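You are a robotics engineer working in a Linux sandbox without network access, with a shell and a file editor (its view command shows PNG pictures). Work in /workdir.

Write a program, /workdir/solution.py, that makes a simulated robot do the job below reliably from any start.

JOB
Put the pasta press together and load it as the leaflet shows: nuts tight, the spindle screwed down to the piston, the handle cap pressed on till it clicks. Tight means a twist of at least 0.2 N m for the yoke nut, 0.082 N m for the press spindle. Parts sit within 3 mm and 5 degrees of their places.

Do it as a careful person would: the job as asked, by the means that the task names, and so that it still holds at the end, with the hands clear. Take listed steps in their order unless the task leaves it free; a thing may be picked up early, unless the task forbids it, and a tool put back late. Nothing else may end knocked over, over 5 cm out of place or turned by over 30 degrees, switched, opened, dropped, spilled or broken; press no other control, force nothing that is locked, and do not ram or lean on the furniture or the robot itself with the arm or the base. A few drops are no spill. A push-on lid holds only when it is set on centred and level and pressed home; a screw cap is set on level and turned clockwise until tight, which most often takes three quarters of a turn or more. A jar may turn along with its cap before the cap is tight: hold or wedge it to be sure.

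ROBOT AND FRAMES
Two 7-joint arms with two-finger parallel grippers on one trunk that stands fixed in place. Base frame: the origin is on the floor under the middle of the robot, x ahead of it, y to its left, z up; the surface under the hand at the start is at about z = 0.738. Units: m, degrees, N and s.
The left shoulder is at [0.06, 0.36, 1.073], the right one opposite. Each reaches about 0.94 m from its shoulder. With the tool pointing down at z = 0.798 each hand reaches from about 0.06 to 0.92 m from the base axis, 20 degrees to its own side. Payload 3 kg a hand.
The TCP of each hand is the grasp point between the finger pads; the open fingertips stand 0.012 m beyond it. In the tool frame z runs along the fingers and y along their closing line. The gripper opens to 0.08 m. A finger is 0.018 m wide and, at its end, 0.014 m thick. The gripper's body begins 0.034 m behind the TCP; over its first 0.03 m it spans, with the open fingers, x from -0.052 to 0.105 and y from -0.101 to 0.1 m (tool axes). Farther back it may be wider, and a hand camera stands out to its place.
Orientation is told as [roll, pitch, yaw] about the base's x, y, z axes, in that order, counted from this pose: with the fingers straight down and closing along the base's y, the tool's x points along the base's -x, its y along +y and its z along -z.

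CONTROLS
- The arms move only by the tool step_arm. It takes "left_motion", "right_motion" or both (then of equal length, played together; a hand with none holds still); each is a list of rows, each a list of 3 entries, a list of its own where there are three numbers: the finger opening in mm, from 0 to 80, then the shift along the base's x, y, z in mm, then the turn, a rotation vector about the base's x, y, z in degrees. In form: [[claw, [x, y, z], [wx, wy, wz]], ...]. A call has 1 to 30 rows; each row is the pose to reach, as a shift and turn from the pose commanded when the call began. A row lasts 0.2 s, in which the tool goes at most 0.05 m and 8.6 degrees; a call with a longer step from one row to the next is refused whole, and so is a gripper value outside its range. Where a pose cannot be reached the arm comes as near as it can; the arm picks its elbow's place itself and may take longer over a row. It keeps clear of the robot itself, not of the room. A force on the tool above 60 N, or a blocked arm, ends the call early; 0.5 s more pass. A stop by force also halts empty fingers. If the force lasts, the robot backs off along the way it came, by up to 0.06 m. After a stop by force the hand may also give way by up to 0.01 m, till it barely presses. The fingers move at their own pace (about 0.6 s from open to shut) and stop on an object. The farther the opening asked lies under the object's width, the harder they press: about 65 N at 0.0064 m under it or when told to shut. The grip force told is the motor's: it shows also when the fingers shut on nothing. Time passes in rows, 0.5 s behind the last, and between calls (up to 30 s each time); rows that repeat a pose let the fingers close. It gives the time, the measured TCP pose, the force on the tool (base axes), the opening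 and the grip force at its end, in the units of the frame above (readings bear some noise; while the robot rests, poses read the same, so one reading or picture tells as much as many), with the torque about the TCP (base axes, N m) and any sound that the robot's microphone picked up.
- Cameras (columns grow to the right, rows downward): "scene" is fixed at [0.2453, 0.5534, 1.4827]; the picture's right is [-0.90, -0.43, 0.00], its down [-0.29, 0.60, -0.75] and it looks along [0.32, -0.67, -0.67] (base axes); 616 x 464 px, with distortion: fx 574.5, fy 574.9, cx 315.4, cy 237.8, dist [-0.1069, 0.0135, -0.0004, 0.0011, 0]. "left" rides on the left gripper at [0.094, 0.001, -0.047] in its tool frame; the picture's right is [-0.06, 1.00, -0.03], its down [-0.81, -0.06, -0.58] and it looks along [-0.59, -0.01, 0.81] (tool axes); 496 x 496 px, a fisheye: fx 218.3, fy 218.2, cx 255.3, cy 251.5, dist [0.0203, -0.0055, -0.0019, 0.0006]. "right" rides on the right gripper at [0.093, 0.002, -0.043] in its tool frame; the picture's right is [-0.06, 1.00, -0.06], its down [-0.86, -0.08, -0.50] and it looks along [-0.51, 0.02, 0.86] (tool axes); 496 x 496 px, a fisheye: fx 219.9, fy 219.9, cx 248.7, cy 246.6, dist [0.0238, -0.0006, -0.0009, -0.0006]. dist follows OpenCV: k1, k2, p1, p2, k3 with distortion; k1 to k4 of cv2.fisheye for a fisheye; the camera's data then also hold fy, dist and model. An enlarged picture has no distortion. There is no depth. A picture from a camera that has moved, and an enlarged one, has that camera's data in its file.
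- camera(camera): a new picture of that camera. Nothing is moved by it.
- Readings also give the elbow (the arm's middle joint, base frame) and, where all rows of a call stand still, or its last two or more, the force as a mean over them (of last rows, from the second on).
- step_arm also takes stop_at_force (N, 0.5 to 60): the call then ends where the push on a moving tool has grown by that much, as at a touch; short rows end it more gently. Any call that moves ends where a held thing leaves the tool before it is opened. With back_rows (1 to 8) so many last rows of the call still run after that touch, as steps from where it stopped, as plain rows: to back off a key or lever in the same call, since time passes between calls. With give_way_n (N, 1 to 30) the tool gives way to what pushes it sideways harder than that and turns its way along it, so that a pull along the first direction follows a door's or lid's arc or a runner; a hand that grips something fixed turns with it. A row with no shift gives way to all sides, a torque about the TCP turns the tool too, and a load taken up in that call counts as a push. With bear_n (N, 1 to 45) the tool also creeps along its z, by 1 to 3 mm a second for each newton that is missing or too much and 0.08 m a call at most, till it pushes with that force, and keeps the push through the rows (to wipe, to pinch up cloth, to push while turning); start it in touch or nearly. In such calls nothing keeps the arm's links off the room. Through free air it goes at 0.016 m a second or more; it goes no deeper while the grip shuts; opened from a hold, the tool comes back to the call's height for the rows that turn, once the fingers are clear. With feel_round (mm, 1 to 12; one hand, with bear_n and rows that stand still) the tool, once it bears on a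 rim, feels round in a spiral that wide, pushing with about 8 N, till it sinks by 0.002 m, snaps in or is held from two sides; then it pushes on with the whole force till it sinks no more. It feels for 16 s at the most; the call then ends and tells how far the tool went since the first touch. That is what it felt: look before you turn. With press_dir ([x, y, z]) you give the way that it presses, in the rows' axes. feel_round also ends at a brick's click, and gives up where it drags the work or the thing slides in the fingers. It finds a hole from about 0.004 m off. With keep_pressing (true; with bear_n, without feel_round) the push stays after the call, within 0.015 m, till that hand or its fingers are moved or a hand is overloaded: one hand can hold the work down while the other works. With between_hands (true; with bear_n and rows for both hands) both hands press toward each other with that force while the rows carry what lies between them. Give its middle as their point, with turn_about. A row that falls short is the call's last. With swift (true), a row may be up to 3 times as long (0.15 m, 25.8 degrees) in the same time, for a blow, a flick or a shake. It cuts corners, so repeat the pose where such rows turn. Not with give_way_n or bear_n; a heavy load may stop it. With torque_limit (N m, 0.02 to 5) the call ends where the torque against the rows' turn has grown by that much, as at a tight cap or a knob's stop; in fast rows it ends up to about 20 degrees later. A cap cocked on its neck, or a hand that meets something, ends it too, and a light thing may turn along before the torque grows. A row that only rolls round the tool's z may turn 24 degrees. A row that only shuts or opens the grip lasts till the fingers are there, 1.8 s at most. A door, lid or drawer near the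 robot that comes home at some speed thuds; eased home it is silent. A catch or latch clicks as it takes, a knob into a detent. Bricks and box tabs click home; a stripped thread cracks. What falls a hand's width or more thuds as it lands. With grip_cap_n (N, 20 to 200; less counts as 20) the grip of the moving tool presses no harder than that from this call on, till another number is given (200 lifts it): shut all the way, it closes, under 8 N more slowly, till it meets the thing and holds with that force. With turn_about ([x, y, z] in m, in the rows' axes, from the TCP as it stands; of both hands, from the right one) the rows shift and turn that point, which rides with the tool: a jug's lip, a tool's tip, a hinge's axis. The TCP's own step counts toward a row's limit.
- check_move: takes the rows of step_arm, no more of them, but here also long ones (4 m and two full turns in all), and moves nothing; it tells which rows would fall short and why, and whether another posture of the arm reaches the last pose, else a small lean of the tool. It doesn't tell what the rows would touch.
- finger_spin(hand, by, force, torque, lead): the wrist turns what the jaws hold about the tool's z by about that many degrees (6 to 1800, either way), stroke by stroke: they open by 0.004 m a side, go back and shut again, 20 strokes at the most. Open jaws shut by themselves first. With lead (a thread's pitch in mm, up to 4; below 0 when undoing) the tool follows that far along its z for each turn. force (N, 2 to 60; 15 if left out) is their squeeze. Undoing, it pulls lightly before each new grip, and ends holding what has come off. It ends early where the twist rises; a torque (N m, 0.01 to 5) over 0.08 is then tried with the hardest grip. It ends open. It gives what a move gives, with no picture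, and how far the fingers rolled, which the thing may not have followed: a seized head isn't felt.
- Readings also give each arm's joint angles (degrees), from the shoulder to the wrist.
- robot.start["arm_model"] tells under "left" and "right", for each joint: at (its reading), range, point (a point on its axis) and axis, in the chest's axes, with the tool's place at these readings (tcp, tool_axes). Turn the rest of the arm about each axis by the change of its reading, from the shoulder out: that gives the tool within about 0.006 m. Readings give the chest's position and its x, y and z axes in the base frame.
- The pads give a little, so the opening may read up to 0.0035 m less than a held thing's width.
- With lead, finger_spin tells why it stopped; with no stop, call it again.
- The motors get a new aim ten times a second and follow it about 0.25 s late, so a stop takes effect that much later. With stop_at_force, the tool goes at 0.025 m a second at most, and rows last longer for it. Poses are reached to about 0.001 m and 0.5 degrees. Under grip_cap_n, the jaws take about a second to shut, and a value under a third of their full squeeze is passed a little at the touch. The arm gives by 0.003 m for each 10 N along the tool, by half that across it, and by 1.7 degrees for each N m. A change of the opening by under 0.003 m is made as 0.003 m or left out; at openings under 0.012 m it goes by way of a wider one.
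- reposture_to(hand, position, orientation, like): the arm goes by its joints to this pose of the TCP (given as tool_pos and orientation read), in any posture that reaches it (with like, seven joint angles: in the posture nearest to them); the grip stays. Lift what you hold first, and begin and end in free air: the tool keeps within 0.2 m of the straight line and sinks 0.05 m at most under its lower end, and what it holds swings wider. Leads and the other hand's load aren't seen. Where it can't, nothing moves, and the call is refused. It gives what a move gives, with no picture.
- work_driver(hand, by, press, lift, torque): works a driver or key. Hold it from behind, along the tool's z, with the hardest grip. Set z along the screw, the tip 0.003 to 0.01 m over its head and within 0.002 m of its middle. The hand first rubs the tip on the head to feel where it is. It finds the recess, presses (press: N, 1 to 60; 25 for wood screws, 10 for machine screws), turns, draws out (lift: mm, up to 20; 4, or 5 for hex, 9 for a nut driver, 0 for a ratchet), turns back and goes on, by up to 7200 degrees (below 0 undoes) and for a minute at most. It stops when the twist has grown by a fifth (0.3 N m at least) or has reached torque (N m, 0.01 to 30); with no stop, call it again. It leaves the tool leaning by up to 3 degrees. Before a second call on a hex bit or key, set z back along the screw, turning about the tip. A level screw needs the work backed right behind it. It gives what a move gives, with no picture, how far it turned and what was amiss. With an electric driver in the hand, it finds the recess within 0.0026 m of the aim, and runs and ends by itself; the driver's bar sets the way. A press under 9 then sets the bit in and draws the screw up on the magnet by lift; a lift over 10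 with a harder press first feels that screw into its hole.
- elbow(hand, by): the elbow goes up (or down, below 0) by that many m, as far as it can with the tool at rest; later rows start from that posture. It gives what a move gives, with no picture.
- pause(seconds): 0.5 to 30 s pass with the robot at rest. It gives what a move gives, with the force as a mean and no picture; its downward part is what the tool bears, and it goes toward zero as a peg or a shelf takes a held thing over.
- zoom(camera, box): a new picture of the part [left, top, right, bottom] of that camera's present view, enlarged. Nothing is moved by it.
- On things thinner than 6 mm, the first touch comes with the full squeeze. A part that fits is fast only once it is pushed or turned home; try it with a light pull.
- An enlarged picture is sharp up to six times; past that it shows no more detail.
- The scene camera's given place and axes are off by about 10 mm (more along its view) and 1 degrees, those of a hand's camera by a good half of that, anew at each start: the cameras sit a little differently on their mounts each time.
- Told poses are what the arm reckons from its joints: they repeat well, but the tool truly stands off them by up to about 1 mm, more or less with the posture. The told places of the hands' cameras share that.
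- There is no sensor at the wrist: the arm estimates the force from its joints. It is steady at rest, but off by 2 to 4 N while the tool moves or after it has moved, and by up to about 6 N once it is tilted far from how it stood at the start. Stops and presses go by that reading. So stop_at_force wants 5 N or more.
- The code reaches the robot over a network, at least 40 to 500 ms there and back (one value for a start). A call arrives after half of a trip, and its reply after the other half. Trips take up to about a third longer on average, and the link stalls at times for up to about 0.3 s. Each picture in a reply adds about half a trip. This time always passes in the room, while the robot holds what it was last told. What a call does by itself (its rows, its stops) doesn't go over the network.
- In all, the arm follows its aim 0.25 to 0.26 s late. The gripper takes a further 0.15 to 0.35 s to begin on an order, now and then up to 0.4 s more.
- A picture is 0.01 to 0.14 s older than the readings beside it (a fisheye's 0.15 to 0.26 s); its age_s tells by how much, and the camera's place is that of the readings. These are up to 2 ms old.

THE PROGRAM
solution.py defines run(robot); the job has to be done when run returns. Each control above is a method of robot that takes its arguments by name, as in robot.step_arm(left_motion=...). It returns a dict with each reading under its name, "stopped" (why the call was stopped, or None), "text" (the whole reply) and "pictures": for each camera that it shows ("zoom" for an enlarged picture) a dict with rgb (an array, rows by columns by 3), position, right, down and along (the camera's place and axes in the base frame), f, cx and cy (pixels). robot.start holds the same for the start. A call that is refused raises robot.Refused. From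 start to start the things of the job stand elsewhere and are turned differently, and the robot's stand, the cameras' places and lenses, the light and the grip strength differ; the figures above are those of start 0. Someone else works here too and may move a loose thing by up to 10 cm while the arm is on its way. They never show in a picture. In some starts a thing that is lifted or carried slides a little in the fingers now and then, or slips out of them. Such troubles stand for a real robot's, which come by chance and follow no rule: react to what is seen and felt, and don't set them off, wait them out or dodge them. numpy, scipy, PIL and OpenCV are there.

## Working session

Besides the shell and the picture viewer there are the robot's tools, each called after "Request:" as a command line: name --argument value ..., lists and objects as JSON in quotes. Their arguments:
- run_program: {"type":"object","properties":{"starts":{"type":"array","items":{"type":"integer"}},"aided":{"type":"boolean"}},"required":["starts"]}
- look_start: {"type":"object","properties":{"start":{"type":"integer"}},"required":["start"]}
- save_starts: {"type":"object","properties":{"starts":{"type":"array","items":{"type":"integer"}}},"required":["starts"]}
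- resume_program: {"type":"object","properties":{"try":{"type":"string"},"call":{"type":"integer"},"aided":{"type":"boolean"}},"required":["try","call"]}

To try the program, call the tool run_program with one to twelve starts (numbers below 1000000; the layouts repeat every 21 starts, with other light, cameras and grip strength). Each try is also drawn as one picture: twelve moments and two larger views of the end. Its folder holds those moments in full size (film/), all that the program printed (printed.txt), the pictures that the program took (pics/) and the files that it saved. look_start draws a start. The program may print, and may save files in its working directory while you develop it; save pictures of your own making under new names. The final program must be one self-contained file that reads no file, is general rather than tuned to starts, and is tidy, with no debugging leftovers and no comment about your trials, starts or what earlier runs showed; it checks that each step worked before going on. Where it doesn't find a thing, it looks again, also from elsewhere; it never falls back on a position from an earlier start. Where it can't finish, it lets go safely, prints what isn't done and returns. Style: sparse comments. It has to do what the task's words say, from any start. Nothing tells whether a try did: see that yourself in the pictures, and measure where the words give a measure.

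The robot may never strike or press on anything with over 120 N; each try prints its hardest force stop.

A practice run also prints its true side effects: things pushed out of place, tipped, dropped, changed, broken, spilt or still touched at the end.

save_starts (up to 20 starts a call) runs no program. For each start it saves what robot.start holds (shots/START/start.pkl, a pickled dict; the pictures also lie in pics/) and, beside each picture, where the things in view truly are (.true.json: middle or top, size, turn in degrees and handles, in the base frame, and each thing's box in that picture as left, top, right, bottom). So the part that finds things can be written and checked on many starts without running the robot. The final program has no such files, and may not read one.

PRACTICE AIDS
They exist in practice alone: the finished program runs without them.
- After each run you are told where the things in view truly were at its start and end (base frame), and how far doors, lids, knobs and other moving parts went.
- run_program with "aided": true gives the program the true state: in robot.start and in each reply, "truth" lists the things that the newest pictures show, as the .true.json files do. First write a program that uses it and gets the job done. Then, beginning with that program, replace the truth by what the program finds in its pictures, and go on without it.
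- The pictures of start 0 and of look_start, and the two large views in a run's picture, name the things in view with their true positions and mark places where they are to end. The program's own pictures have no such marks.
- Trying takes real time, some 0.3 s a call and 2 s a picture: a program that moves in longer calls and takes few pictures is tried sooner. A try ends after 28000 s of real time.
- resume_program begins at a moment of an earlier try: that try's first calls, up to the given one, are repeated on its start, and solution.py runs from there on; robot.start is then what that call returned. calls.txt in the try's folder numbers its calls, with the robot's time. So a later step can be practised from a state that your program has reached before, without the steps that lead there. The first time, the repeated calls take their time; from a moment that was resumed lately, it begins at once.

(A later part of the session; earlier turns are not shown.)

```bash
cd /workdir && cat src/c_shapes.py src/d_find.py
```

```text
# ---------------------------------------------------------------- shapes (mm, before scaling)

def ring(radius, z, x=0):
    """Edge samples as rows of point and tangent."""
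    a = np.linspace(0, 2 * np.pi, int(np.clip(3 * radius, 12, 56)), endpoint=False)
    return np.column_stack([x + radius * np.cos(a), radius * np.sin(a), 0 * a + z, -np.sin(a), np.cos(a), 0 * a])


def line(start, end, step=4):
    start, end = np.array(start, float), np.array(end, float)
    count = max(5, int(np.linalg.norm(end - start) / step))
    points = start + (np.arange(count)[:, None] + 0.5) / count * (end - start)
    return np.column_stack([points, np.tile(unit(end - start), (count, 1))])


def frame(length, width, z, x=0, step=4):
    corners = [(x + a * length / 2, b * width / 2, z) for a, b in ((1, 1), (-1, 1), (-1, -1), (1, -1))]
    return np.vstack([line(corners[k - 1], corners[k], step) for k in range(4)])


def uprights(width, low, high):
    return np.vstack([line((a, b, low), (a, b, high), 2) for a in (-width / 2, width / 2) for b in (-width / 2, width / 2)])


class Solid:
    """A box, or a cylinder along one of the axes."""

    def __init__(self, low, high, axis=None):
        self.middle, self.half = np.add(high, low) / 2, np.subtract(high, low) / 2
        self.axis = axis
        self.across = [k for k in range(3) if k != axis]

    def blocks(self, eye, points):
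        origin, ray = eye - self.middle, points - eye + 1e-9
        half = self.half - 0.3
        ends = np.stack([(-half - origin) / ray, (half - origin) / ray])
        enter, leave = ends.min(axis=0).max(axis=-1), ends.max(axis=0).min(axis=-1)
        if self.axis is not None:
            o, d = origin[self.across], ray[..., self.across]
            square = (d * d).sum(axis=-1)
            nearest = -(d @ o) / square
            inside = nearest ** 2 - (o @ o - half[self.across[0]] ** 2) / square
            spread = np.sign(inside) * np.sqrt(np.abs(inside))
            enter, leave = np.maximum(enter, nearest - spread), np.minimum(leave, nearest + spread)
        return np.maximum(enter, 0) < np.minimum(leave, 1)

    def distance(self, points, beneath):
        """How far points are from the solid and, if beneath, from the space under it."""
        offset = points - self.middle
        above = np.maximum((offset[..., 2] if beneath else np.abs(offset[..., 2])) - self.half[2], 0)
        if self.axis == 2:
            return np.hypot(np.maximum(np.hypot(offset[..., 0], offset[..., 1]) - self.half[0], 0), above)
        x, y = (np.maximum(np.abs(offset[..., k]) - self.half[k], 0) for k in (0, 1))
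        return np.sqrt(x * x + y * y + above * above)

    def flanks(self, eye):
        """The two lines along which a cylinder's side meets the background."""
        if self.axis is None or self.half[self.axis] < 2:
            return []
        along, radius = np.eye(3)[self.axis], self.half[self.across[0]]
        toward = (eye - self.middle) * (1 - along)
        cosine = radius / max(np.linalg.norm(toward), 1e-9)
        if cosine > 0.6:
            return []
        toward, extent = unit(toward), along * self.half
        feet = [self.middle + radius * (cosine * toward + side * np.sqrt(1 - cosine ** 2) * np.cross(along, toward))
                for side in (1, -1)]
        return [line(p - extent, p + extent, 3) for p in feet]


def drum(radius, low, high, x=0):
    return Solid((x - radius, -radius, low), (x + radius, radius, high), 2)


def bar(radius, start, end, z):
    return Solid((start, -radius, z - radius), (end, radius, z + radius), 0)


def block(length, width, low, high, x=0):
    return Solid((x - length / 2, -width / 2, low), (x + length / 2, width / 2, high))


class Shape:
    def __init__(self, solids, edges):
        self.solids, self.edges = solids, np.vstack(edges)
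        self.height = max(s.middle[2] + s.half[2] for s in solids)
        self.radius = max(abs(s.middle[0]) + s.half[0] for s in solids)
        self.breadth = max(s.half[1] for s in solids)
        self.long = self.radius > self.breadth


ROD_X, DECK, ROD_TOP, BOARD = 60, 80, 244, 11.5
SHAPES = {
    'stand': Shape([block(159, 79, 68, DECK - 0.4), block(12, 64, 8, 68, -72), block(12, 64, 8, 68, 72),
                    block(43, 99, 0, 7.6, -88), block(43, 99, 0, 7.6, 88),
                    drum(4, DECK, ROD_TOP - 2, -ROD_X), drum(4, DECK, ROD_TOP - 2, ROD_X)],
                   [frame(159, 79, DECK - 0.4), ring(25.2, DECK), frame(43, 99, 7.6, -88, 6), frame(43, 99, 7.6, 88, 6),
                    ring(3, ROD_TOP, -ROD_X), ring(3, ROD_TOP, ROD_X)]),
    'board': Shape([block(170, 60, 0, BOARD), block(146, 24, BOARD, 41)], [frame(170, 60, BOARD)]),
    'die': Shape([drum(24, 0, 15), drum(23, 15, 16)], [ring(23, 16), ring(24, 15), ring(24, 0.5)]),
    'barrel': Shape([drum(29, 0, 16), drum(25, 20, 100)], [ring(25, 100), ring(21, 99), ring(29, 16), ring(29, 0)]),
    'dough': Shape([drum(19, 3, 67), drum(16, 67, 70)], [ring(19, 67), ring(16, 70), ring(19, 3)]),
    'piston': Shape([drum(20.5, 1.5, 36.5), drum(19, 36.5, 38)], [ring(20.5, 36.5), ring(20.5, 1.5)]),
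    'pillar': Shape([drum(9, 0, 132)], [ring(9, 132), ring(5.5, 132), ring(9, 0)]),
    'yoke': Shape([block(155.4, 35.4, 0, 15.8), drum(15, 16, 26)],
                  [frame(155.4, 35.4, 15.7), frame(155.4, 35.4, 0.3), ring(15, 26), ring(9.5, 26),
                   ring(4.5, 16, -ROD_X), ring(4.5, 16, ROD_X)]),
    'nut': Shape([drum(14.8, 0, 16)], [ring(14.7, 16), ring(4.6, 16), ring(14.8, 0)]),
    'spindle': Shape([drum(6, 0, 16), drum(7.7, 16, 80), drum(13.8, 80, 98), block(12, 12, 98, 113), drum(3, 114, 123)],
                     [ring(13.8, 98), ring(13.8, 80), ring(6, 0.5), ring(2.2, 123),
                      frame(12, 12, 113, step=2), frame(12, 12, 98, step=2), uprights(12, 98, 113)]),
    'handle': Shape([drum(16, 0, 16), bar(5, -30, -16, 8), bar(5, 16, 30, 8), bar(8, -79, -31, 8), bar(8, 31, 79, 8)],
                    [ring(16, 16), ring(16, 0), frame(15, 15, 16, step=2)]),
    'cap': Shape([drum(11, 0, 15), drum(7, 19, 20)], [ring(11, 15), ring(11, 0), ring(7, 20)]),
}


class Thing:
    """A shape somewhere in the room; pos is the middle of its foot."""

    def __init__(self, kind, scale, pos, axes=None):
        self.kind, self.shape, self.scale = kind, SHAPES[kind], scale
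        self.pos, self.axes = np.array(pos, float), np.eye(3) if axes is None else axes
        self.score = 0.0

    def moved(self, pos, axes=None):
        return Thing(self.kind, self.scale, pos, self.axes if axes is None else axes)

    def world(self, points):
        return self.pos + (np.asarray(points) * self.scale) @ self.axes.T

    def local(self, points):
        return (points - self.pos) @ self.axes / self.scale

    @property
    def yaw(self):
        return heading(self.axes[:, 0])

    @property
    def middle(self):
        return self.world([0, 0, self.shape.height / 2])

    @property
    def rim(self):
        """Points all round the thing."""
        flanks = [s.middle + s.half * (x, y, 0) for s in self.shape.solids if s.axis == 0 for x in (-1, 0, 1) for y in (-1, 1)]
        return self.world(np.vstack([self.shape.edges[::3, :3], *flanks]))

    @property
    def reach(self):
        return np.hypot(self.shape.radius, self.shape.height / 2) * self.scale

    def distance(self, points, beneath=True):
        points = self.local(points)
        return self.scale * np.min([s.distance(points, beneath) for s in self.shape.solids], axis=0)

    def hides(self, eye, points):
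        eye, points = self.local(eye), self.local(points)
        return np.any([s.blocks(eye, points) for s in self.shape.solids], axis=0)

    def outline(self, view, others=()):
        """Points and tangents of the edges that the view should show."""
        eye = self.local(view.pos)
        edges = np.vstack([self.shape.edges] + [f for s in self.shape.solids for f in s.flanks(eye)])
        points, tangents = self.world(edges[:, :3]), edges[:, 3:] @ self.axes.T
        shown = view.sees(points, past_fingers=False)
        for thing in (self, *others):
            shown &= ~thing.hides(view.pos, points)
        return points[shown], tangents[shown]


# ---------------------------------------------------------------- fitting shapes to edges

def shift(direction, spread=30.0):
    """A way in which a fit may move a thing: shift, turn and growth per mm, and the expected mm."""
    return np.r_[np.asarray(direction) * MM, 0, 0, 0, 0, spread]


def swing(axis, lever, spread=30.0):
    return np.r_[0, 0, 0, np.asarray(axis) / lever, 0, spread]


SLIDE = [shift([1, 0, 0]), shift([0, 1, 0])]
GROW = np.r_[0, 0, 0, 0, 0, 0, 1 / 150, 30.0]


def edge_evidence(thing, view, ways, pivot, reach, others):
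    """Per outline point: how each way moves it across its edge, and the edges found beside it (mm)."""
    points, tangents = thing.outline(view, others)
    if len(points) < 6:
        return None
    sight = unit(points - view.pos)
    across = np.cross(tangents, sight)
    weight, across = np.linalg.norm(across, axis=1), unit(across)
    px = view.project(points)
    per_mm = view.project(points + across * MM) - px
    along = unit(view.project(points + tangents * MM) - px)
    pixel = 1 / np.median(np.linalg.norm(per_mm, axis=1))
    offsets = np.linspace(-1, 1, 49) * (1.5 * reach + 2 * pixel)
    spacing = offsets[1] - offsets[0]
    sigma = round(2 * np.clip(max(0.2, spacing) / pixel, 0.9, 3)) / 2
    spots = px[:, None] + per_mm[:, None] * offsets[:, None]
    gx, gy = (view.sample(g, spots) for g in view.gradient(sigma))
    ax, ay = along[:, 0, None, None], along[:, 1, None, None]
    step, skew = (np.linalg.norm(g, axis=2) / np.sqrt(3) for g in (gx * ay - gy * ax, gx * ax + gy * ay))
    before, here, after = step[:, :-2], step[:, 1:-1], step[:, 2:]
    strength = np.maximum(here - skew[:, 1:-1] - 0.01, 0) / (here + 0.06) * ((here >= before) & (here > after))
    found = offsets[1:-1] + spacing * peak_offset(before, here, after)
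    lever = points - pivot
    rates = across @ ways[:, :3].T + np.cross(lever, across) @ ways[:, 3:6].T + np.outer((lever * across).sum(axis=1), ways[:, 6])
    best = np.argsort(-strength, axis=1)[:, :5]
    return (rates / MM, np.take_along_axis(found, best, 1), np.take_along_axis(strength, best, 1),
            weight, np.full(len(points), max(0.25, 0.6 * pixel)))


def fit(thing, views, ways, reach, others=(), pivot=None):
    """The thing moved onto the edges within reach (mm) of it; its score is the share of outline found."""
    ways = np.array(ways)
    total = np.zeros(len(ways))
    stiffness = 4 / ways[:, 7] ** 2
    thing = thing.moved(thing.pos)
    for search, span in enumerate([r for r in (reach, reach / 3, reach / 9) if r > 1.2] + [1.0]):
        centre = thing.pos if pivot is None else pivot
        evidence = [e for v in views if (e := edge_evidence(thing, v, ways, centre, span, others))]
        if not evidence:
            return thing
        rates, found, strength, weight, sharpness = (np.concatenate(e) for e in zip(*evidence))

        def support(x, width):
            return strength * np.exp(-0.5 * ((found - (rates @ x)[:, None]) / np.maximum(width, sharpness)[:, None]) ** 2)

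        x = np.zeros(len(ways))
        if search == 0:
            wide = ways[:, 7] > span / 3
            ticks = np.linspace(-span, span, (9, 9, 9, 7, 5, 3, 3)[wide.sum()])
            x = np.array(max(itertools.product(*(ticks if w else [0.0] for w in wide)),
                             key=lambda t: weight @ support(np.array(t), (ticks[1] - ticks[0]) / 2).max(axis=1)))
        for width in span * np.geomspace(0.3, 0.12, 8):
            pull = support(x, width)
            share = pull.sum(axis=1) + 1e-9
            trust = weight * share / (share + 0.1) * (0.25 / sharpness) ** 2
            x = np.linalg.solve((rates.T * trust) @ rates + np.diag(stiffness),
                                (rates.T * trust) @ ((pull * found).sum(axis=1) / share) - stiffness * total)
        total += x
        change = x @ ways
        spin = turn(np.degrees(change[3:6]))
        thing = Thing(thing.kind, thing.scale * (1 + change[6]),
                      centre + change[:3] + spin @ (thing.pos - centre), spin @ thing.axes)
    thing.score = float(weight @ support(x, 0.4).max(axis=1) / (weight.sum() + 5))
    return thing


# ---------------------------------------------------------------- finding things

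def spots(radius, z):
    return ring(radius, z)[::max(1, int(radius / 4)), :3]


ON_BOARD = ('pillar', 'spindle')
Look = namedtuple('Look', 'outline spots tint fit')
LOOKS = {
    'stand': Look([frame(159, 79, DECK, step=2), ring(25.2, DECK)], None, None, 0.4),
    'board': Look([frame(170, 60, BOARD, step=2)], None, None, 0.4),
    'die': Look([ring(23.5, 15.5)], spots(20.5, 16), (0.45, -0.45, -0.62), 0.5),
    'barrel': Look([ring(25, 100), ring(21, 100)], spots(25.5, 60), (0.16, -0.38, -0.5), 0.35),
    'dough': Look([ring(18.5, 68)], spots(9, 70), (0.23, -0.8, -0.3), 0.4),
    'piston': Look([ring(20, 37)], spots(10, 38), (0, 0, 0.17), 0.4),
    'pillar': Look([ring(9, 132), ring(5, 132)], np.vstack([spots(9.5, 50), spots(9.5, 100)]), (0, 0, -0.3), 0.33),
    'yoke': Look([frame(155.4, 35.4, 15.7, step=2)], frame(80, 24, 16, step=30)[:, :3], (0.8, 0, -0.75), 0.5),
    'nut': Look([ring(14.7, 16)], spots(10.5, 16), (0, 0.05, -1.05), 0.48),
    'spindle': Look([ring(13.8, 98)], spots(14.3, 89), (0, 0, -0.32), 0.24),
    'handle': Look([frame(48, 16, 8, -55, 2), frame(48, 16, 8, 55, 2)],
                   np.vstack([line((k * 38, 0, 16.3), (k * 74, 0, 16.3))[:, :3] for k in (-1, 1)]), (0.28, -0.3, -0.43), 0.38),
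    'cap': Look([ring(11, 15)], spots(3, 20), (0, 0.05, -1.0), 0.48),
}


def edge_field(views, grid, z, others=()):
    """The edge direction (as a doubled angle) on which the views agree at each cell of a level."""
    points = grid.points(z).astype(np.float32)
    field, seen = np.zeros((2, *grid.shape), np.float32), np.full(grid.shape, 0.7, np.float32)
    for view in views:
        level = blur(np.log(view.sample(view.rgb, view.project(points)).astype(np.float32) + 20), 0.8)
        gx, gy = (cv2.Sobel(level, cv2.CV_32F, 1 - k, k, scale=0.3) for k in (1, 0))
        xx, yy, xy = (np.einsum('ijk,ijk->ij', a, b) / 3 for a, b in ((gx, gx), (gy, gy), (gx, gy)))
        sparse = points[2::4, 2::4]
        sight = view.pos - sparse
        detail = view.sees(sparse) * np.clip(0.16 * sight[..., 2] / np.linalg.norm(sight, axis=-1) ** 3, 0, 1)
        for other in others:
            near = (detail > 0) & (np.linalg.norm(sparse - other.middle, axis=-1) < 1.3 * other.reach)
            detail[near] *= ~other.hides(view.pos, sparse[near])
        weight = cv2.resize(detail.astype(np.float32), grid.shape[::-1])
        field += np.stack([xx - yy, 2 * xy]) * (weight / (xx + yy + 0.006))
        seen += weight
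    return field / seen


def candidates(kind, scale, foot, field, grid, count):
    """The places where the kind's level outline fits the edge field best."""
    edges = np.vstack(LOOKS[kind].outline)
    half = int(np.linalg.norm(edges[:, :2], axis=1).max() * scale / grid.step) + 4
    best, yaws = np.full(grid.shape, -1.0), np.zeros(grid.shape)
    for yaw in range(0, 180, 3) if SHAPES[kind].long else [0]:
        cells = np.rint(edges[:, :3] @ yawed(yaw).T * scale / grid.step).astype(int) + half
        doubled = 2 * (np.arctan2(edges[:, 4], edges[:, 3]) + np.radians(yaw + 90))
        score = 0
        for layer, part in zip(field, (np.cos(doubled), np.sin(doubled))):
            stamp = np.zeros((2 * half + 1,) * 2, np.float32)
            np.add.at(stamp, (cells[:, 0], cells[:, 1]), part / len(edges))
            score = score + cv2.filter2D(layer, -1, blur(stamp, 0.6), borderType=cv2.BORDER_CONSTANT)
        yaws[score > best] = yaw
        best = np.maximum(best, score)
    peaks = np.argwhere(best == ndimage.maximum_filter(best, int(16 * MM / grid.step)))
    found = []
    for i, j in sorted(peaks, key=lambda p: -best[p[0], p[1]])[:count]:
        found.append(Thing(kind, scale, grid.place((i, j), foot), yawed(yaws[i, j])))
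        found[-1].score = best[i, j]
    return found


def tint_of(thing, views, table, others=()):
    """Log red, blue and brightness of a thing against those of the table round it."""
    points = thing.world(LOOKS[thing.kind].spots)
    around = Grid(thing.pos - 0.1, thing.pos + 0.1, 0.01).points(table).reshape(-1, 3)
    tints = []
    for view in views:
        shown, bare = view.sees(points, past_fingers=False), view.sees(around)
        for other in (thing, *others):
            shown &= ~other.hides(view.pos, points)
        if shown.any() and bare.sum() > 20:
            own, ground = (np.log(view.sample(view.rgb, view.project(p)[None])[0] + 8.0)
                           @ np.array([[1, 0, 1 / 3], [-1, -1, 1 / 3], [0, 1, 1 / 3]]) for p in (points[shown], around[bare]))
            ground = ground[ground[:, 2] + ground[:, 1] >= np.median(ground[:, 2] + ground[:, 1])]
            tints.append(own - np.median(ground, axis=0))
    return np.median(np.vstack(tints), axis=0) if tints else np.zeros(3)


def best_views(thing, views, others=(), count=8):
    showing = [v for v in views if v.sees(thing.middle) and not any(o.hides(v.pos, thing.middle) for o in others)]
    return sorted(showing, key=lambda v: np.linalg.norm(v.pos - thing.middle) / v.focal[0])[:count]


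def level_ways(thing):
    """The ways in which a thing can move on a level surface so that it shows."""
    return SLIDE + ([swing(UP, 80)] if thing.shape.long else [])


def likeness(thing, views, table, others):
    """About 1 for a fitted thing with the outline and the colour of its kind."""
    look = LOOKS[thing.kind]
    colourful = np.hypot(*look.tint[:2])
    spread = (0.07 + 0.2 * look.tint[0], 0.08 + 0.5 * colourful, 0.35)
    return thing.score / look.fit * np.exp(-0.15 * (((tint_of(thing, views, table, others) - look.tint) / spread) ** 2).sum())


def spot_stand(views, table):
    """Roughly where the largest red patch is."""
    grid = Grid((0.45, -0.5), (0.85, 0.6), 4 * MM)
    points = grid.points(table + 0.07)
    votes, seen = 0, 0.3
    for view in views:
        rgb = view.sample(view.rgb, view.project(points)).astype(np.float32) + 5
        shown = view.sees(points, past_fingers=False)
        redness = np.log(rgb[..., 0] / rgb[..., 1])
        votes, seen = votes + shown * (redness > np.median(redness) + 0.45), seen + shown
    score = ndimage.uniform_filter(votes / seen, (22, 40))
    return grid.place(np.unravel_index(score.argmax(), score.shape), table)


def find_stand(views, near, table):
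    grid = Grid(near - 0.25, near + 0.25, 2 * MM)
    field = edge_field(views, grid, table + 0.97 * DECK * MM)
    stand = max((candidates('stand', size * MM, table, field, grid, 1)[0] for size in np.arange(0.88, 1.07, 0.03)),
                key=lambda thing: thing.score)
    return fit(stand, best_views(stand, views, count=12), level_ways(stand) + [GROW], 3)


def around(stand):
    return Grid(stand.pos - [0.38, 0.52, 0], stand.pos + [0.3, 0.52, 0], 1.5 * MM)


def find_board(views, near, table, known):
    grid, scale = Grid(near - 0.15, near + 0.15, 1.5 * MM), known[0].scale
    boards = candidates('board', scale, table, edge_field(views, grid, table + BOARD * scale, known), grid, 8)
    return max(boards, key=lambda board: board.score - 3 * apart(board.pos, near))


def find_parts(kinds, views, grid, table, known):
    """As many parts of the listed kinds as the views show, apart from the known things."""
    scale, fields, scored = known[0].scale, {}, []
    for kind, foot in itertools.product(sorted(set(kinds)), (0, BOARD)):
        if foot and kind not in ON_BOARD:
            continue
        height = foot + LOOKS[kind].outline[0][0, 2]
        level = round(height / 4)
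        if level not in fields:
            fields[level] = edge_field(views, grid, table + height * scale, known[:1])
        for thing in candidates(kind, scale, table + foot * scale, fields[level], grid, 12):
            showing = best_views(thing, views, known)
            thing = fit(thing, showing, level_ways(thing), 3, known)
            if len(showing) > 1:
                scored.append((likeness(thing, showing, table, known), thing))
    wanted, found = list(kinds), []
    for score, thing in sorted(scored, key=lambda pair: -pair[0]):
        taken = any(o.distance(thing.pos + 9 * MM * UP, beneath=False) < 5 * MM for o in known + found if o.kind != 'board')
        if score > 0.5 and thing.kind in wanted and not taken:
            wanted.remove(thing.kind)
            thing.score = score
            found.append(thing)
    return found


def square_of(spindle, views):
    """The spindle, turned as its square drive shows."""
    turned = [spindle.moved(spindle.pos, spindle.axes @ yawed(yaw)) for yaw in range(0, 90, 5)]
    return max((fit(thing, views, [swing(thing.axes[:, 2], 8, 1)], 1) for thing in turned), key=lambda thing: thing.score)


def relief(views, grid, table):
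    """Per cell the height at which the views agree on its pattern, else -1."""
    greys = [blur(np.log(v.rgb.mean(axis=2, dtype=np.float32) + 20), 1.0) for v in views]
    best, heights = np.full(grid.shape, 0.35), np.full(grid.shape, -1.0)
    for height in np.arange(0, 0.27, 5 * MM):
        points = grid.points(table + height)
        total = power = count = 0
        for view, grey in zip(views, greys):
            level = view.sample(grey, view.project(points))
            slope = np.stack([cv2.Sobel(level, cv2.CV_32F, 1 - k, k, scale=0.3) for k in (0, 1)])
            shown = cv2.resize(view.sees(points[::4, ::4]).astype(np.float32), grid.shape[::-1]) > 0.9
            slope *= shown / np.sqrt((slope ** 2).sum(axis=0) + 0.006)
            total, power, count = total + slope, power + (slope ** 2).sum(axis=0), count + shown
        score = blur((total ** 2).sum(axis=0) - power, 1.2) / (
            blur(power * np.maximum(count - 1, 0), 1.2) + 0.1 * count * (count - 1) + 4)
        heights[score > best] = height
        best = np.maximum(best, score)
    for low in (0.1, 0.05):
        patches, _ = ndimage.label(heights > low)
        heights[(patches > 0) & (np.bincount(patches.ravel())[patches] < 40)] = -1
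    return heights
```

```bash
cd /workdir && cat src/e_body.py src/f_plan.py
```

```text
# ---------------------------------------------------------------- reach and clearance

class Bench:
    """The table and all that is on it."""

    def __init__(self, table, stand, board, parts):
        self.table, self.stand, self.board, self.parts = table, stand, board, parts
        self.grid = Grid((0.28, stand.pos[1] - 0.65), (1.12, stand.pos[1] + 0.65), 4 * MM)
        self.clutter = self.bare = None

    @property
    def things(self):
        return [self.stand, self.board, *self.parts]

    def without(self, *gone, added=()):
        bench = copy.copy(self)
        bench.parts = [p for p in self.parts if p not in gone] + list(added)
        return bench

    def leaflet(self, floor, heights):
        """Heights of the plane that leans behind the stand, of which the pictures show only a band."""
        x, y = np.moveaxis(floor[..., :2] - self.stand.pos[:2], -1, 0)
        band = (heights > 20 * MM) & (x > 0.12) & (np.abs(y) < 0.4)
        if band.sum() < 50:
            return np.full(heights.shape, -1.0)
        terms = np.column_stack([np.ones(band.sum()), y[band], heights[band]])
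        plane = np.array([np.median(x[band] - 0.5 * heights[band]), -np.tan(np.radians(self.stand.yaw - 90)), 0.5])
        for soft in (10 * MM, 3 * MM):
            plane = least_squares(lambda p: terms @ p - x[band], plane, loss='cauchy', f_scale=soft).x
        left, right = np.percentile(y[band][np.abs(terms @ plane - x[band]) < 5 * MM], (99.5, 0.5))
        return np.where((y < left + 0.02) & (y > right - 0.02), (x - plane[0] - plane[1] * y) / max(plane[2], 0.1), -1)

    def map_clutter(self, heights):
        """Notes the bare table, and the distance from whatever is no part of the press."""
        floor = self.grid.points(self.table)
        leaflet = self.leaflet(floor, heights)
        gap = np.min([thing.distance(floor) for thing in self.things], axis=0)
        shaded = (gap < 40 * MM) | (np.linalg.norm(floor - self.stand.pos, axis=-1) < 0.27)
        heights[(shaded & (heights < 45 * MM)) | (gap < 16 * MM) | (self.stand.distance(floor) < 40 * MM)] = 0
        bare = ndimage.binary_fill_holes(ndimage.binary_closing(heights == 0, iterations=12))
        self.bare = ndimage.binary_erosion(bare, iterations=8)
        heights = np.where(leaflet > -0.12, leaflet, heights)
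        heights[heights < 12 * MM] = -1
        self.clutter = ndimage.distance_transform_edt(np.minimum(heights, 0.29)[..., None] < np.arange(0, 0.4, 6 * MM),
                                                      sampling=(4 * MM, 4 * MM, 6 * MM)).astype(np.float32)

    def room(self, points, radii=0.0, beneath=True, enough=50 * MM):
        """How much room balls have."""
        level = np.clip(np.rint((points[..., 2] - self.table) / (6 * MM)).astype(int), 0, self.clutter.shape[2] - 1)
        radii = np.broadcast_to(radii, level.shape)
        room = np.minimum(self.clutter[(*self.grid.cell(points), level)] + 4 * MM - radii, enough)
        for thing in self.things:
            offset = points - thing.middle
            near = np.einsum('...k,...k', offset, offset) < (1.1 * thing.reach + radii + room) ** 2
            if near.any():
                room[near] = np.minimum(room[near], thing.distance(points[near], beneath) - radii[near])
        return room


def balls(start, end, count, radius):
    return np.column_stack([np.linspace(start, end, count), np.full(count, radius)]) * MM


ARM_SPAN = 0.7135
PALM = np.vstack([balls((x, -91, -46), (x, 91, -46), 14, 14) for x in (-7, 7)]
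                 + [balls((-41, y, -58), (-41, y, -82), 3, 14) for y in (-8, 8)]
                 + [balls((x, 45, -125), (x, 67, -122), 2, 24) for x in (-13, 13)]
                 + [balls((0, -80, -66), (0, 80, -66), 10, 26), balls((0, -77, -88), (0, 77, -88), 9, 30),
                    balls((30, 0, -103), (85, 0, -76), 7, 10), balls((0, 0, -128), (0, 0, -248), 6, 46)])
WRIST = np.vstack([balls((0, -9, 0), (0, 85, 0), 6, 54), balls((30, 0, 0), (58, 0, 0), 2, 54)])
FOREARM = np.vstack([balls((-40, 88, 0), (-140, 70, 0), 5, 44), balls((-175, 35, 0), (-215, 5, 0), 2, 62),
                     balls((-260, 0, 0), (-340, 0, 0), 3, 64)])


def hand_balls(arm, opening):
    """Balls that fill the hand; the first six are the fingers."""
    y = opening / MM / 2
    camera = arm.bracket[0] / MM - 14 * arm.bracket[1][:, 2]
    fingers = [(0, side * (y + out), z, radius) for side in (1, -1) for out, z, radius in ((7, 2, 9), (7, -8, 9), (14, -22, 13))]
    return np.vstack([np.array(fingers) * MM, PALM, balls(camera - (0, 9, 0), camera + (0, 9, 0), 2, 24)])


def placed(ball_rows, origins, axes):
    return origins[..., None, :] + ball_rows[:, :3] @ np.swapaxes(axes, -1, -2)


def dot(a, b):
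    return (a * b).sum(axis=-1, keepdims=True)


def arm_frames(arm, pos, axes):
    """The wrist's middle and the axes of wrist and forearm, elbow up, for stacks of tool poses."""
    pointing = axes[..., 2]
    flange = pos - 0.207 * pointing
    forearm = (flange - arm.shoulder) * [1, 1, 0]
    radial = unit(forearm - pointing * dot(forearm, pointing))
    for _ in range(4):
        outward = unit(forearm - pointing * dot(forearm, pointing) + radial * np.maximum(0.35 - dot(forearm, radial), 0))
        wrist = flange - 0.088 * outward
        line_out = wrist - arm.shoulder
        span = np.linalg.norm(line_out, axis=-1, keepdims=True)
        bend = np.arccos(np.clip((span ** 2 + 0.3928 ** 2 - 0.3266 ** 2) / (2 * 0.3928 * span), -1, 1)) + 0.21
        forearm = unit(line_out) * np.cos(bend) - unit(np.cross(line_out, np.cross(UP, line_out))) * np.sin(bend)
    hinge = np.cross(outward, pointing)
    return wrist, *(np.stack([x, -arm.sign * hinge, np.cross(x, hinge)], axis=-1) for x in (outward, forearm))


def stretch(arm, pos, axes):
    return np.linalg.norm(arm_frames(arm, pos, axes)[0] - arm.shoulder, axis=-1)


def within_reach(arm, pos, axes):
    """The position drawn in toward the shoulder as far as the arm's length asks."""
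    inward = unit(at_height(arm.shoulder - pos, 0))
    for _ in range(4):
        pos = pos + inward * max(0.0, stretch(arm, pos, axes) - ARM_SPAN - 1.5 * MM)
    return pos


def underside(arm, axes, opening):
    """How far the hand's lowest point lies under the TCP."""
    hand = hand_balls(arm, opening)
    return (hand[:, 3] - hand[:, :3] @ axes[2]).max()


def body_room(bench, arm, pos, axes, opening):
    """The room of each ball of hand, wrist and forearm, for stacks of tool poses."""
    wrist, wrist_axes, forearm_axes = arm_frames(arm, pos, axes)
    bodies = ((hand_balls(arm, opening), pos, axes), (WRIST, wrist, wrist_axes), (FOREARM, wrist, forearm_axes))
    return bench.room(np.concatenate([placed(*body) for body in bodies], axis=1),
                      np.concatenate([body[0][:, 3] for body in bodies]))


def pose_costs(bench, arm, pos, axes, opening, rise):
    """How awkward each pose is, with the way up from it; infinite where it cannot be used."""
    wrist, wrist_axes, forearm_axes = arm_frames(arm, pos, axes)
    span = np.maximum(np.linalg.norm(wrist - arm.shoulder, axis=1), stretch(arm, pos + rise * UP, axes))
    back = np.einsum('ni,nij->nj', -axes[:, :, 0], wrist_axes)
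    roll = np.abs(wrap(45 - np.degrees(np.arctan2(back[:, 1], back[:, 0]))))
    flex = dot(wrist_axes[:, :, 0], forearm_axes[:, :, 0])[:, 0]
    costs = (50 * np.maximum(span - 0.67, 0) + np.maximum(roll - 110, 0) / 12 + roll / 300 + 8 * np.maximum(0.3 - flex, 0))
    usable = (span < ARM_SPAN) & (np.linalg.norm((wrist - arm.shoulder)[:, :2], axis=1) > 0.24) & (roll < 142) & (flex > -0.3)
    costs[~usable] = np.inf
    if usable.any():
        room = body_room(bench, arm, pos[usable], axes[usable], opening) / MM
        fingers, rest = room[:, :6].min(axis=1), room[:, 6:].min(axis=1)
        costs[usable] += np.where((fingers > 1) & (rest > 4), 12 / np.maximum(fingers + 2, 1) + 80 / np.maximum(rest, 1), np.inf)
    return costs


# ---------------------------------------------------------------- planning

# Per kind: the width between the jaws, and how far over the foot the fingertips end.
GRIPS = {'die': (48, 7), 'barrel': (50, 76), 'dough': (38, 50), 'piston': (41, 23.5), 'pillar': (18, 112),
         'yoke': (36, 3), 'nut': (30, 4), 'spindle': (28, 81), 'handle': (24, 3), 'cap': (22, 4)}
# In the leaflet's order: where along the stand, and the foot's height on entering, when set down and when home.
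Step = namedtuple('Step', 'kind x entry down home')
STEPS = [Step('die', 0, DECK, 74, 74), Step('barrel', 0, 92, DECK, DECK), Step('dough', 0, 180, 135, 90),
         Step('piston', 0, 180, 160.5, 160), Step('pillar', -ROD_X, ROD_TOP, 92, DECK), Step('pillar', ROD_X, ROD_TOP, 92, DECK),
         Step('yoke', 0, ROD_TOP, 212, 212), Step('nut', -ROD_X, ROD_TOP, 238, 230.5), Step('nut', ROD_X, ROD_TOP, 238, 230.5),
         Step('spindle', 0, 238, 224, 198.5), Step('handle', 0, 322, 296.5, 296.5), Step('cap', 0, 322, 314, 312.5)]
SCREWED = ('nut', 'spindle')
AWKWARD, REGRIP = 25, 35
Route = namedtuple('Route', 'cost hold taken put')
NO_ROUTE = Route(np.inf, None, None, None)


def symmetric_axes(thing, step):
    """The thing's axes, turned by the angles that make no difference."""
    return turn(np.outer(thing.yaw + np.arange(0, 360, 180 if thing.shape.long else step), UP))


class Hold:
    """A way to hold a part: the tool tilted about its closing line, at a site along the part."""

    def __init__(self, arm, kind, scale, tilt=0, site=0):
        self.arm, self.kind, self.tilt, self.site = arm, kind, tilt, site
        width, tips = GRIPS[kind]
        self.width = (16 if kind == 'handle' and site else width) * scale
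        self.opening = self.width + 16 * MM
        lean = np.radians(abs(tilt))
        self.point = np.array([site * scale, 0, tips * scale + (12 * np.cos(lean) + 9 * np.sin(lean)) * MM])
        self.axes = turn([0, tilt, 0]) @ FINGERS_DOWN
        if tips < 10 or kind == 'spindle':
            self.point[:2] -= 7 * MM * self.axes[:2, 2]
        self.cost = abs(tilt) / 3 + bool(tilt) + (site / 25) ** 2

    def pose(self, foot, part_axes):
        return foot + part_axes @ self.point, part_axes @ self.axes

    def costs(self, bench, foot, choices, rise):
        return pose_costs(bench, self.arm, *self.pose(foot, choices), self.opening, rise)

    def easiest(self, bench, thing, rise=40 * MM, step=5):
        """The least cost of holding the thing where it is, and its axes that go with that."""
        choices = symmetric_axes(thing, step)
        costs = self.costs(bench, thing.pos, choices, rise)
        return costs.min(), choices[costs.argmin()]


@functools.cache
def holds(arms, kind, scale, tilts=range(-40, 41, 5)):
    """The ways to hold a part that keep the hand off the table, the plainest first."""
    sites = {'yoke': (0, 45, -45), 'handle': (0, 45, -45, 68, -68)}
    ways = [Hold(arm, kind, scale, tilt, site) for arm in arms for tilt in tilts for site in sites.get(kind, [0])]
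    return sorted((h for h in ways if h.point[2] - underside(h.arm, h.axes, h.opening) > 3.5 * MM), key=lambda h: h.cost)


def seated(stand, step, height):
    return Thing(step.kind, stand.scale, stand.world([step.x, 0, height]), stand.axes)


def mounting(bench, step):
    """A function that tells what it costs to mount a part with a given hold, and with which axes."""
    goal = seated(bench.stand, step, step.down)
    rise = (step.entry - step.down + 12) * goal.scale
    goals = [(0, goal)]
    if step.kind == 'handle':
        square = next(part for part in bench.parts if part.kind == 'spindle')
        goals = [(extra, goal.moved(goal.pos, yawed(extra) @ square.axes)) for extra in (0, 90)]

    @functools.cache
    def cost(hold):
        if step.kind not in SCREWED:
            ways = [(extra, *hold.easiest(bench, there, rise)) for extra, there in goals]
            return min(((extra + least, axes) for extra, least, axes in ways), key=first)
        if hold.tilt:
            return np.inf, None
        choices = symmetric_axes(goal, 10)
        costs = hold.costs(bench, goal.pos, choices, rise)
        swept = np.max([np.roll(costs, k) for k in range(-6, 7)], axis=0)
        return swept.min(), choices[swept.argmin()]
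    return cost


def way_out(bench, part):
    """The shortest level shift that frees a part from under the stand, or None."""
    rim = part.rim
    if bench.stand.distance(rim).min() > 3 * MM:
        return np.zeros(3)
    ways = turn(np.outer(part.yaw + np.arange(0, 360, 30), UP))[:, :, 0]
    least = min(3 * MM, bench.room(rim, beneath=False).min() - 0.5 * MM)
    for length in np.arange(5, 160, 5) * MM:
        ways = [w for w in ways if bench.room(rim + w * length, beneath=False).min() > least]
        for way in ways:
            if bench.stand.distance(rim + way * length).min() > 6 * MM:
                return way * length
    return None


def route(bench, ways, part, use=None, step=5):
    """The cheapest way to pick a part up and, without letting go, to use it."""
    best = NO_ROUTE
    for hold in ways if way_out(bench, part) is not None else ():
        if hold.cost < best.cost:
            cost, taken = hold.easiest(bench, part, step=step)
            if hold.cost + cost < best.cost:
                more, put = use(hold) if use else (0, None)
                best = min(best, Route(hold.cost + cost + more, hold, taken, put), key=first)
    return best


def free_spots(bench, part):
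    """Places on the bare table where the part could stand for a while, the handiest first."""
    middle = at_height((0.52, bench.stand.pos[1] / 2), bench.table)
    spots = Grid(middle - (0.14, 0.36, 0), middle + (0.16, 0.36, 0), 0.02).points(bench.table).reshape(-1, 3)
    ranked = []
    for yaw in range(0, 180, 30) if part.shape.long else [0]:
        rim = spots[:, None] + part.moved(np.zeros(3), yawed(yaw)).rim[::2]
        room = bench.room(rim, enough=0.11).min(axis=1) * bench.bare[bench.grid.cell(rim)].all(axis=1)
        ranked += [(0.2 * apart(s, middle) - r, part.moved(s, yawed(yaw))) for s, r in zip(spots, room) if r > 20 * MM]
    chosen = []
    for _, there in sorted(ranked, key=first):
        if all(apart(there.pos, c.pos) > 0.05 or abs(there.yaw - c.yaw) > 40 for c in chosen):
            chosen.append(there)
            yield there


def relay(bench, later, ways, part, use, held=None):
    """A route to a free spot from which the part can later be taken on, and that spot."""
    picks = [Route(0, held, None, None)] if held else sorted((route(bench, [h], part) for h in ways), key=first)[:4]
    best = (np.inf, NO_ROUTE, None)
    for rank, there in enumerate(itertools.islice(free_spots(bench, part), 40)):
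        if picks[0].cost + rank / 2 + 8 >= best[0]:
            break
        onward = route(later, ways, there, use, step=15).cost + rank / 2
        for pick in picks:
            if pick.cost + onward < best[0]:
                cost, put = pick.hold.easiest(bench, there)
                best = min(best, (pick.cost + cost + onward, pick._replace(cost=pick.cost + cost + onward, put=put), there), key=first)
    return best[1:]


# A push on a part: at which site along it, in which direction against its axis, and how far.
Push = namedtuple('Push', 'site angle length')
Stroke = namedtuple('Stroke', 'cost start way axes')
LEANS = [np.zeros(3)] + [yawed(k) @ (angle, 0, 0) for angle in (4, 9, 16, 25) for k in range(0, 360, 45)]


def pushes_on(part):
    if not part.shape.long:
        return [Push(0, angle, length * MM) for length in (34, 14) for angle in range(0, 360, 20)]
    return ([Push(0, angle, length * MM) for length in (34, 14) for angle in range(0, 360, 90)]
            + [Push(site, angle, 22 * MM) for site in (62, -62) for angle in (90, 270)])


def pushed(part, push, share=1.0):
    """Where a push leaves the part; pushed off its middle, it swings about its other end."""
    way = yawed(part.yaw + push.angle) @ (push.length * share, 0, 0)
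    if not push.site:
        return part.moved(part.pos + way)
    pivot = part.world([-push.site, 0, 0])
    spin = yawed(heading(part.pos + way / 2 - pivot) - heading(part.pos - pivot))
    return part.moved(pivot + spin @ (part.pos - pivot), spin @ part.axes)


def first_touch(part, push, shaft, table):
    """Where the foot of a pillar with this axis is when it meets the part."""
    ahead, radius = yawed(part.yaw + push.angle)[:, 0], 9 * part.scale
    across = part.shape.long and push.angle % 180
    extent = (8 if part.kind == 'handle' and push.site else GRIPS[part.kind][0] / 2) if across else part.shape.radius
    extent += max(0.0, shaft @ ahead / shaft[2]) * part.shape.solids[0].half[2] * 2
    foot = part.world([push.site, 0, 0]) - ahead * (extent * part.scale + radius)
    return at_height(foot, table + 3.5 * MM + radius * np.hypot(*shaft[:2]))


def plan_stroke(bench, hold, part, push):
    """How a held pillar can make a push."""
    ahead = yawed(part.yaw + push.angle)[:, 0]
    way = ahead * push.length
    best = Stroke(30, None, way, None)
    room = bench.room(np.array([pushed(part, push, share).rim for share in (0, 0.3, 0.6, 0.9, 1.1)]), beneath=False).min(axis=1)
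    clear = room[1:].min() >= min(5 * MM, room[0] - 0.2 * MM) and bench.bare[bench.grid.cell(part.pos + way)]
    for lean in LEANS if clear else ():
        lean = yawed(heading(ahead)) @ lean
        shaft = turn(lean) @ UP
        overhang = max(0.0, shaft @ ahead) * part.shape.height / part.shape.radius
        cost = np.linalg.norm(lean) / 3 + 20 * overhang + 0.02 / max(room[-1], 5 * MM)
        if cost + 3 >= best.cost or (overhang > 0.1 and part.shape.height > 30):
            continue
        start = first_touch(part, push, shaft, bench.table)
        feet = np.array([start - 5 * MM * ahead, start + way, start + way / 2])
        tight = bench.room(feet[:, None] + np.arange(0, 0.2, 0.008)[:, None] * shaft, 9 * part.scale, beneath=False).min() / MM
        choices = turn(lean) @ turn(np.outer(np.arange(0, 360, 15), UP))
        costs = np.full(len(choices), cost + 10 / tight if tight > 2 else np.inf)
        for foot in (feet[0], feet[1], feet[0] + 0.09 * shaft):
            left = costs < best.cost
            if left.any():
                costs[left] += hold.costs(bench, foot, choices[left], 0) / 3
        for k in np.flatnonzero(costs < best.cost):
            pos, axes = hold.pose(start, choices[k])
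            costs[k] += 6 * bench.stand.hides(pos + axes @ hold.arm.bracket[0], part.rim).mean()
        best = min(best, Stroke(costs.min(), start, way, choices[costs.argmin()]), key=first)
    return best if best.start is not None else best._replace(cost=np.inf)


def can_grip(bench, arms, part):
    choices = symmetric_axes(part, 15)
    for arm in arms:
        ways = holds((arm,), part.kind, part.scale, (0, 10, -10, 20, -20, 32, -32))
        pos, axes = (np.concatenate(stack) for stack in zip(*(hold.pose(part.pos, choices) for hold in ways)))
        costs = pose_costs(bench, arm, pos, axes, ways[0].opening, 40 * MM) + np.repeat([h.cost for h in ways], len(choices))
        if costs.min() < AWKWARD - 3:
            return way_out(bench, part) is not None
    return False


def plan_raking(bench, arms, part, rakes, budget):
    """Holds of a pillar and pushes that bring a part to where it can be gripped; rakes tells what each hold costs."""
    order = itertools.count()
    queue, reached = [], set()

    def note(plans, here, push):
        sideways = abs(bench.stand.local(pushed(here, push).pos)[0])
        guess = min(plans.values(), key=first)[0] + 0.7 * max(0, 160 - sideways)
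        heapq.heappush(queue, (guess, next(order), plans, here, push))

    for push in pushes_on(part):
        note({hold: (cost, []) for hold, cost in rakes.items()}, part, push)
    while queue and budget:
        plans, here, push = heapq.heappop(queue)[2:]
        there = pushed(here, push)
        cell = (*np.rint((there.pos - part.pos)[:2] / (13 * MM)), round(there.yaw / 9))
        if cell in reached:
            continue
        budget -= 1
        least, cheapest = min(plans.values(), key=first)
        onward = {}
        for hold, plan in plans.items():
            cost, strokes = min(plan, (least + REGRIP, cheapest), key=first)
            onward[hold] = (cost + 8 + plan_stroke(bench, hold, here, push).cost, strokes + [(hold, push)])
        least, cheapest = min(onward.values(), key=first)
        if least < np.inf:
            if can_grip(bench, arms, there):
                return cheapest
            reached.add(cell)
            for push in pushes_on(there):
                note(onward, there, push)
    return None


def raking_works(bench, arms, part, plan):
    for hold, push in plan:
        if plan_stroke(bench, hold, part, push).cost == np.inf:
            return False
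        part = pushed(part, push)
    return can_grip(bench, arms, part)


def hindrances(bench, arms, part, plan, movable):
    """Those of the movable parts that have to go before a part can be raked out and gripped."""
    gone = list(movable)
    for other in sorted(movable, key=lambda o: -apart(o.pos, part.pos)):
        rest = [o for o in gone if o is not other]
        if raking_works(bench.without(*rest), arms, part, plan):
            gone = rest
    return gone
```

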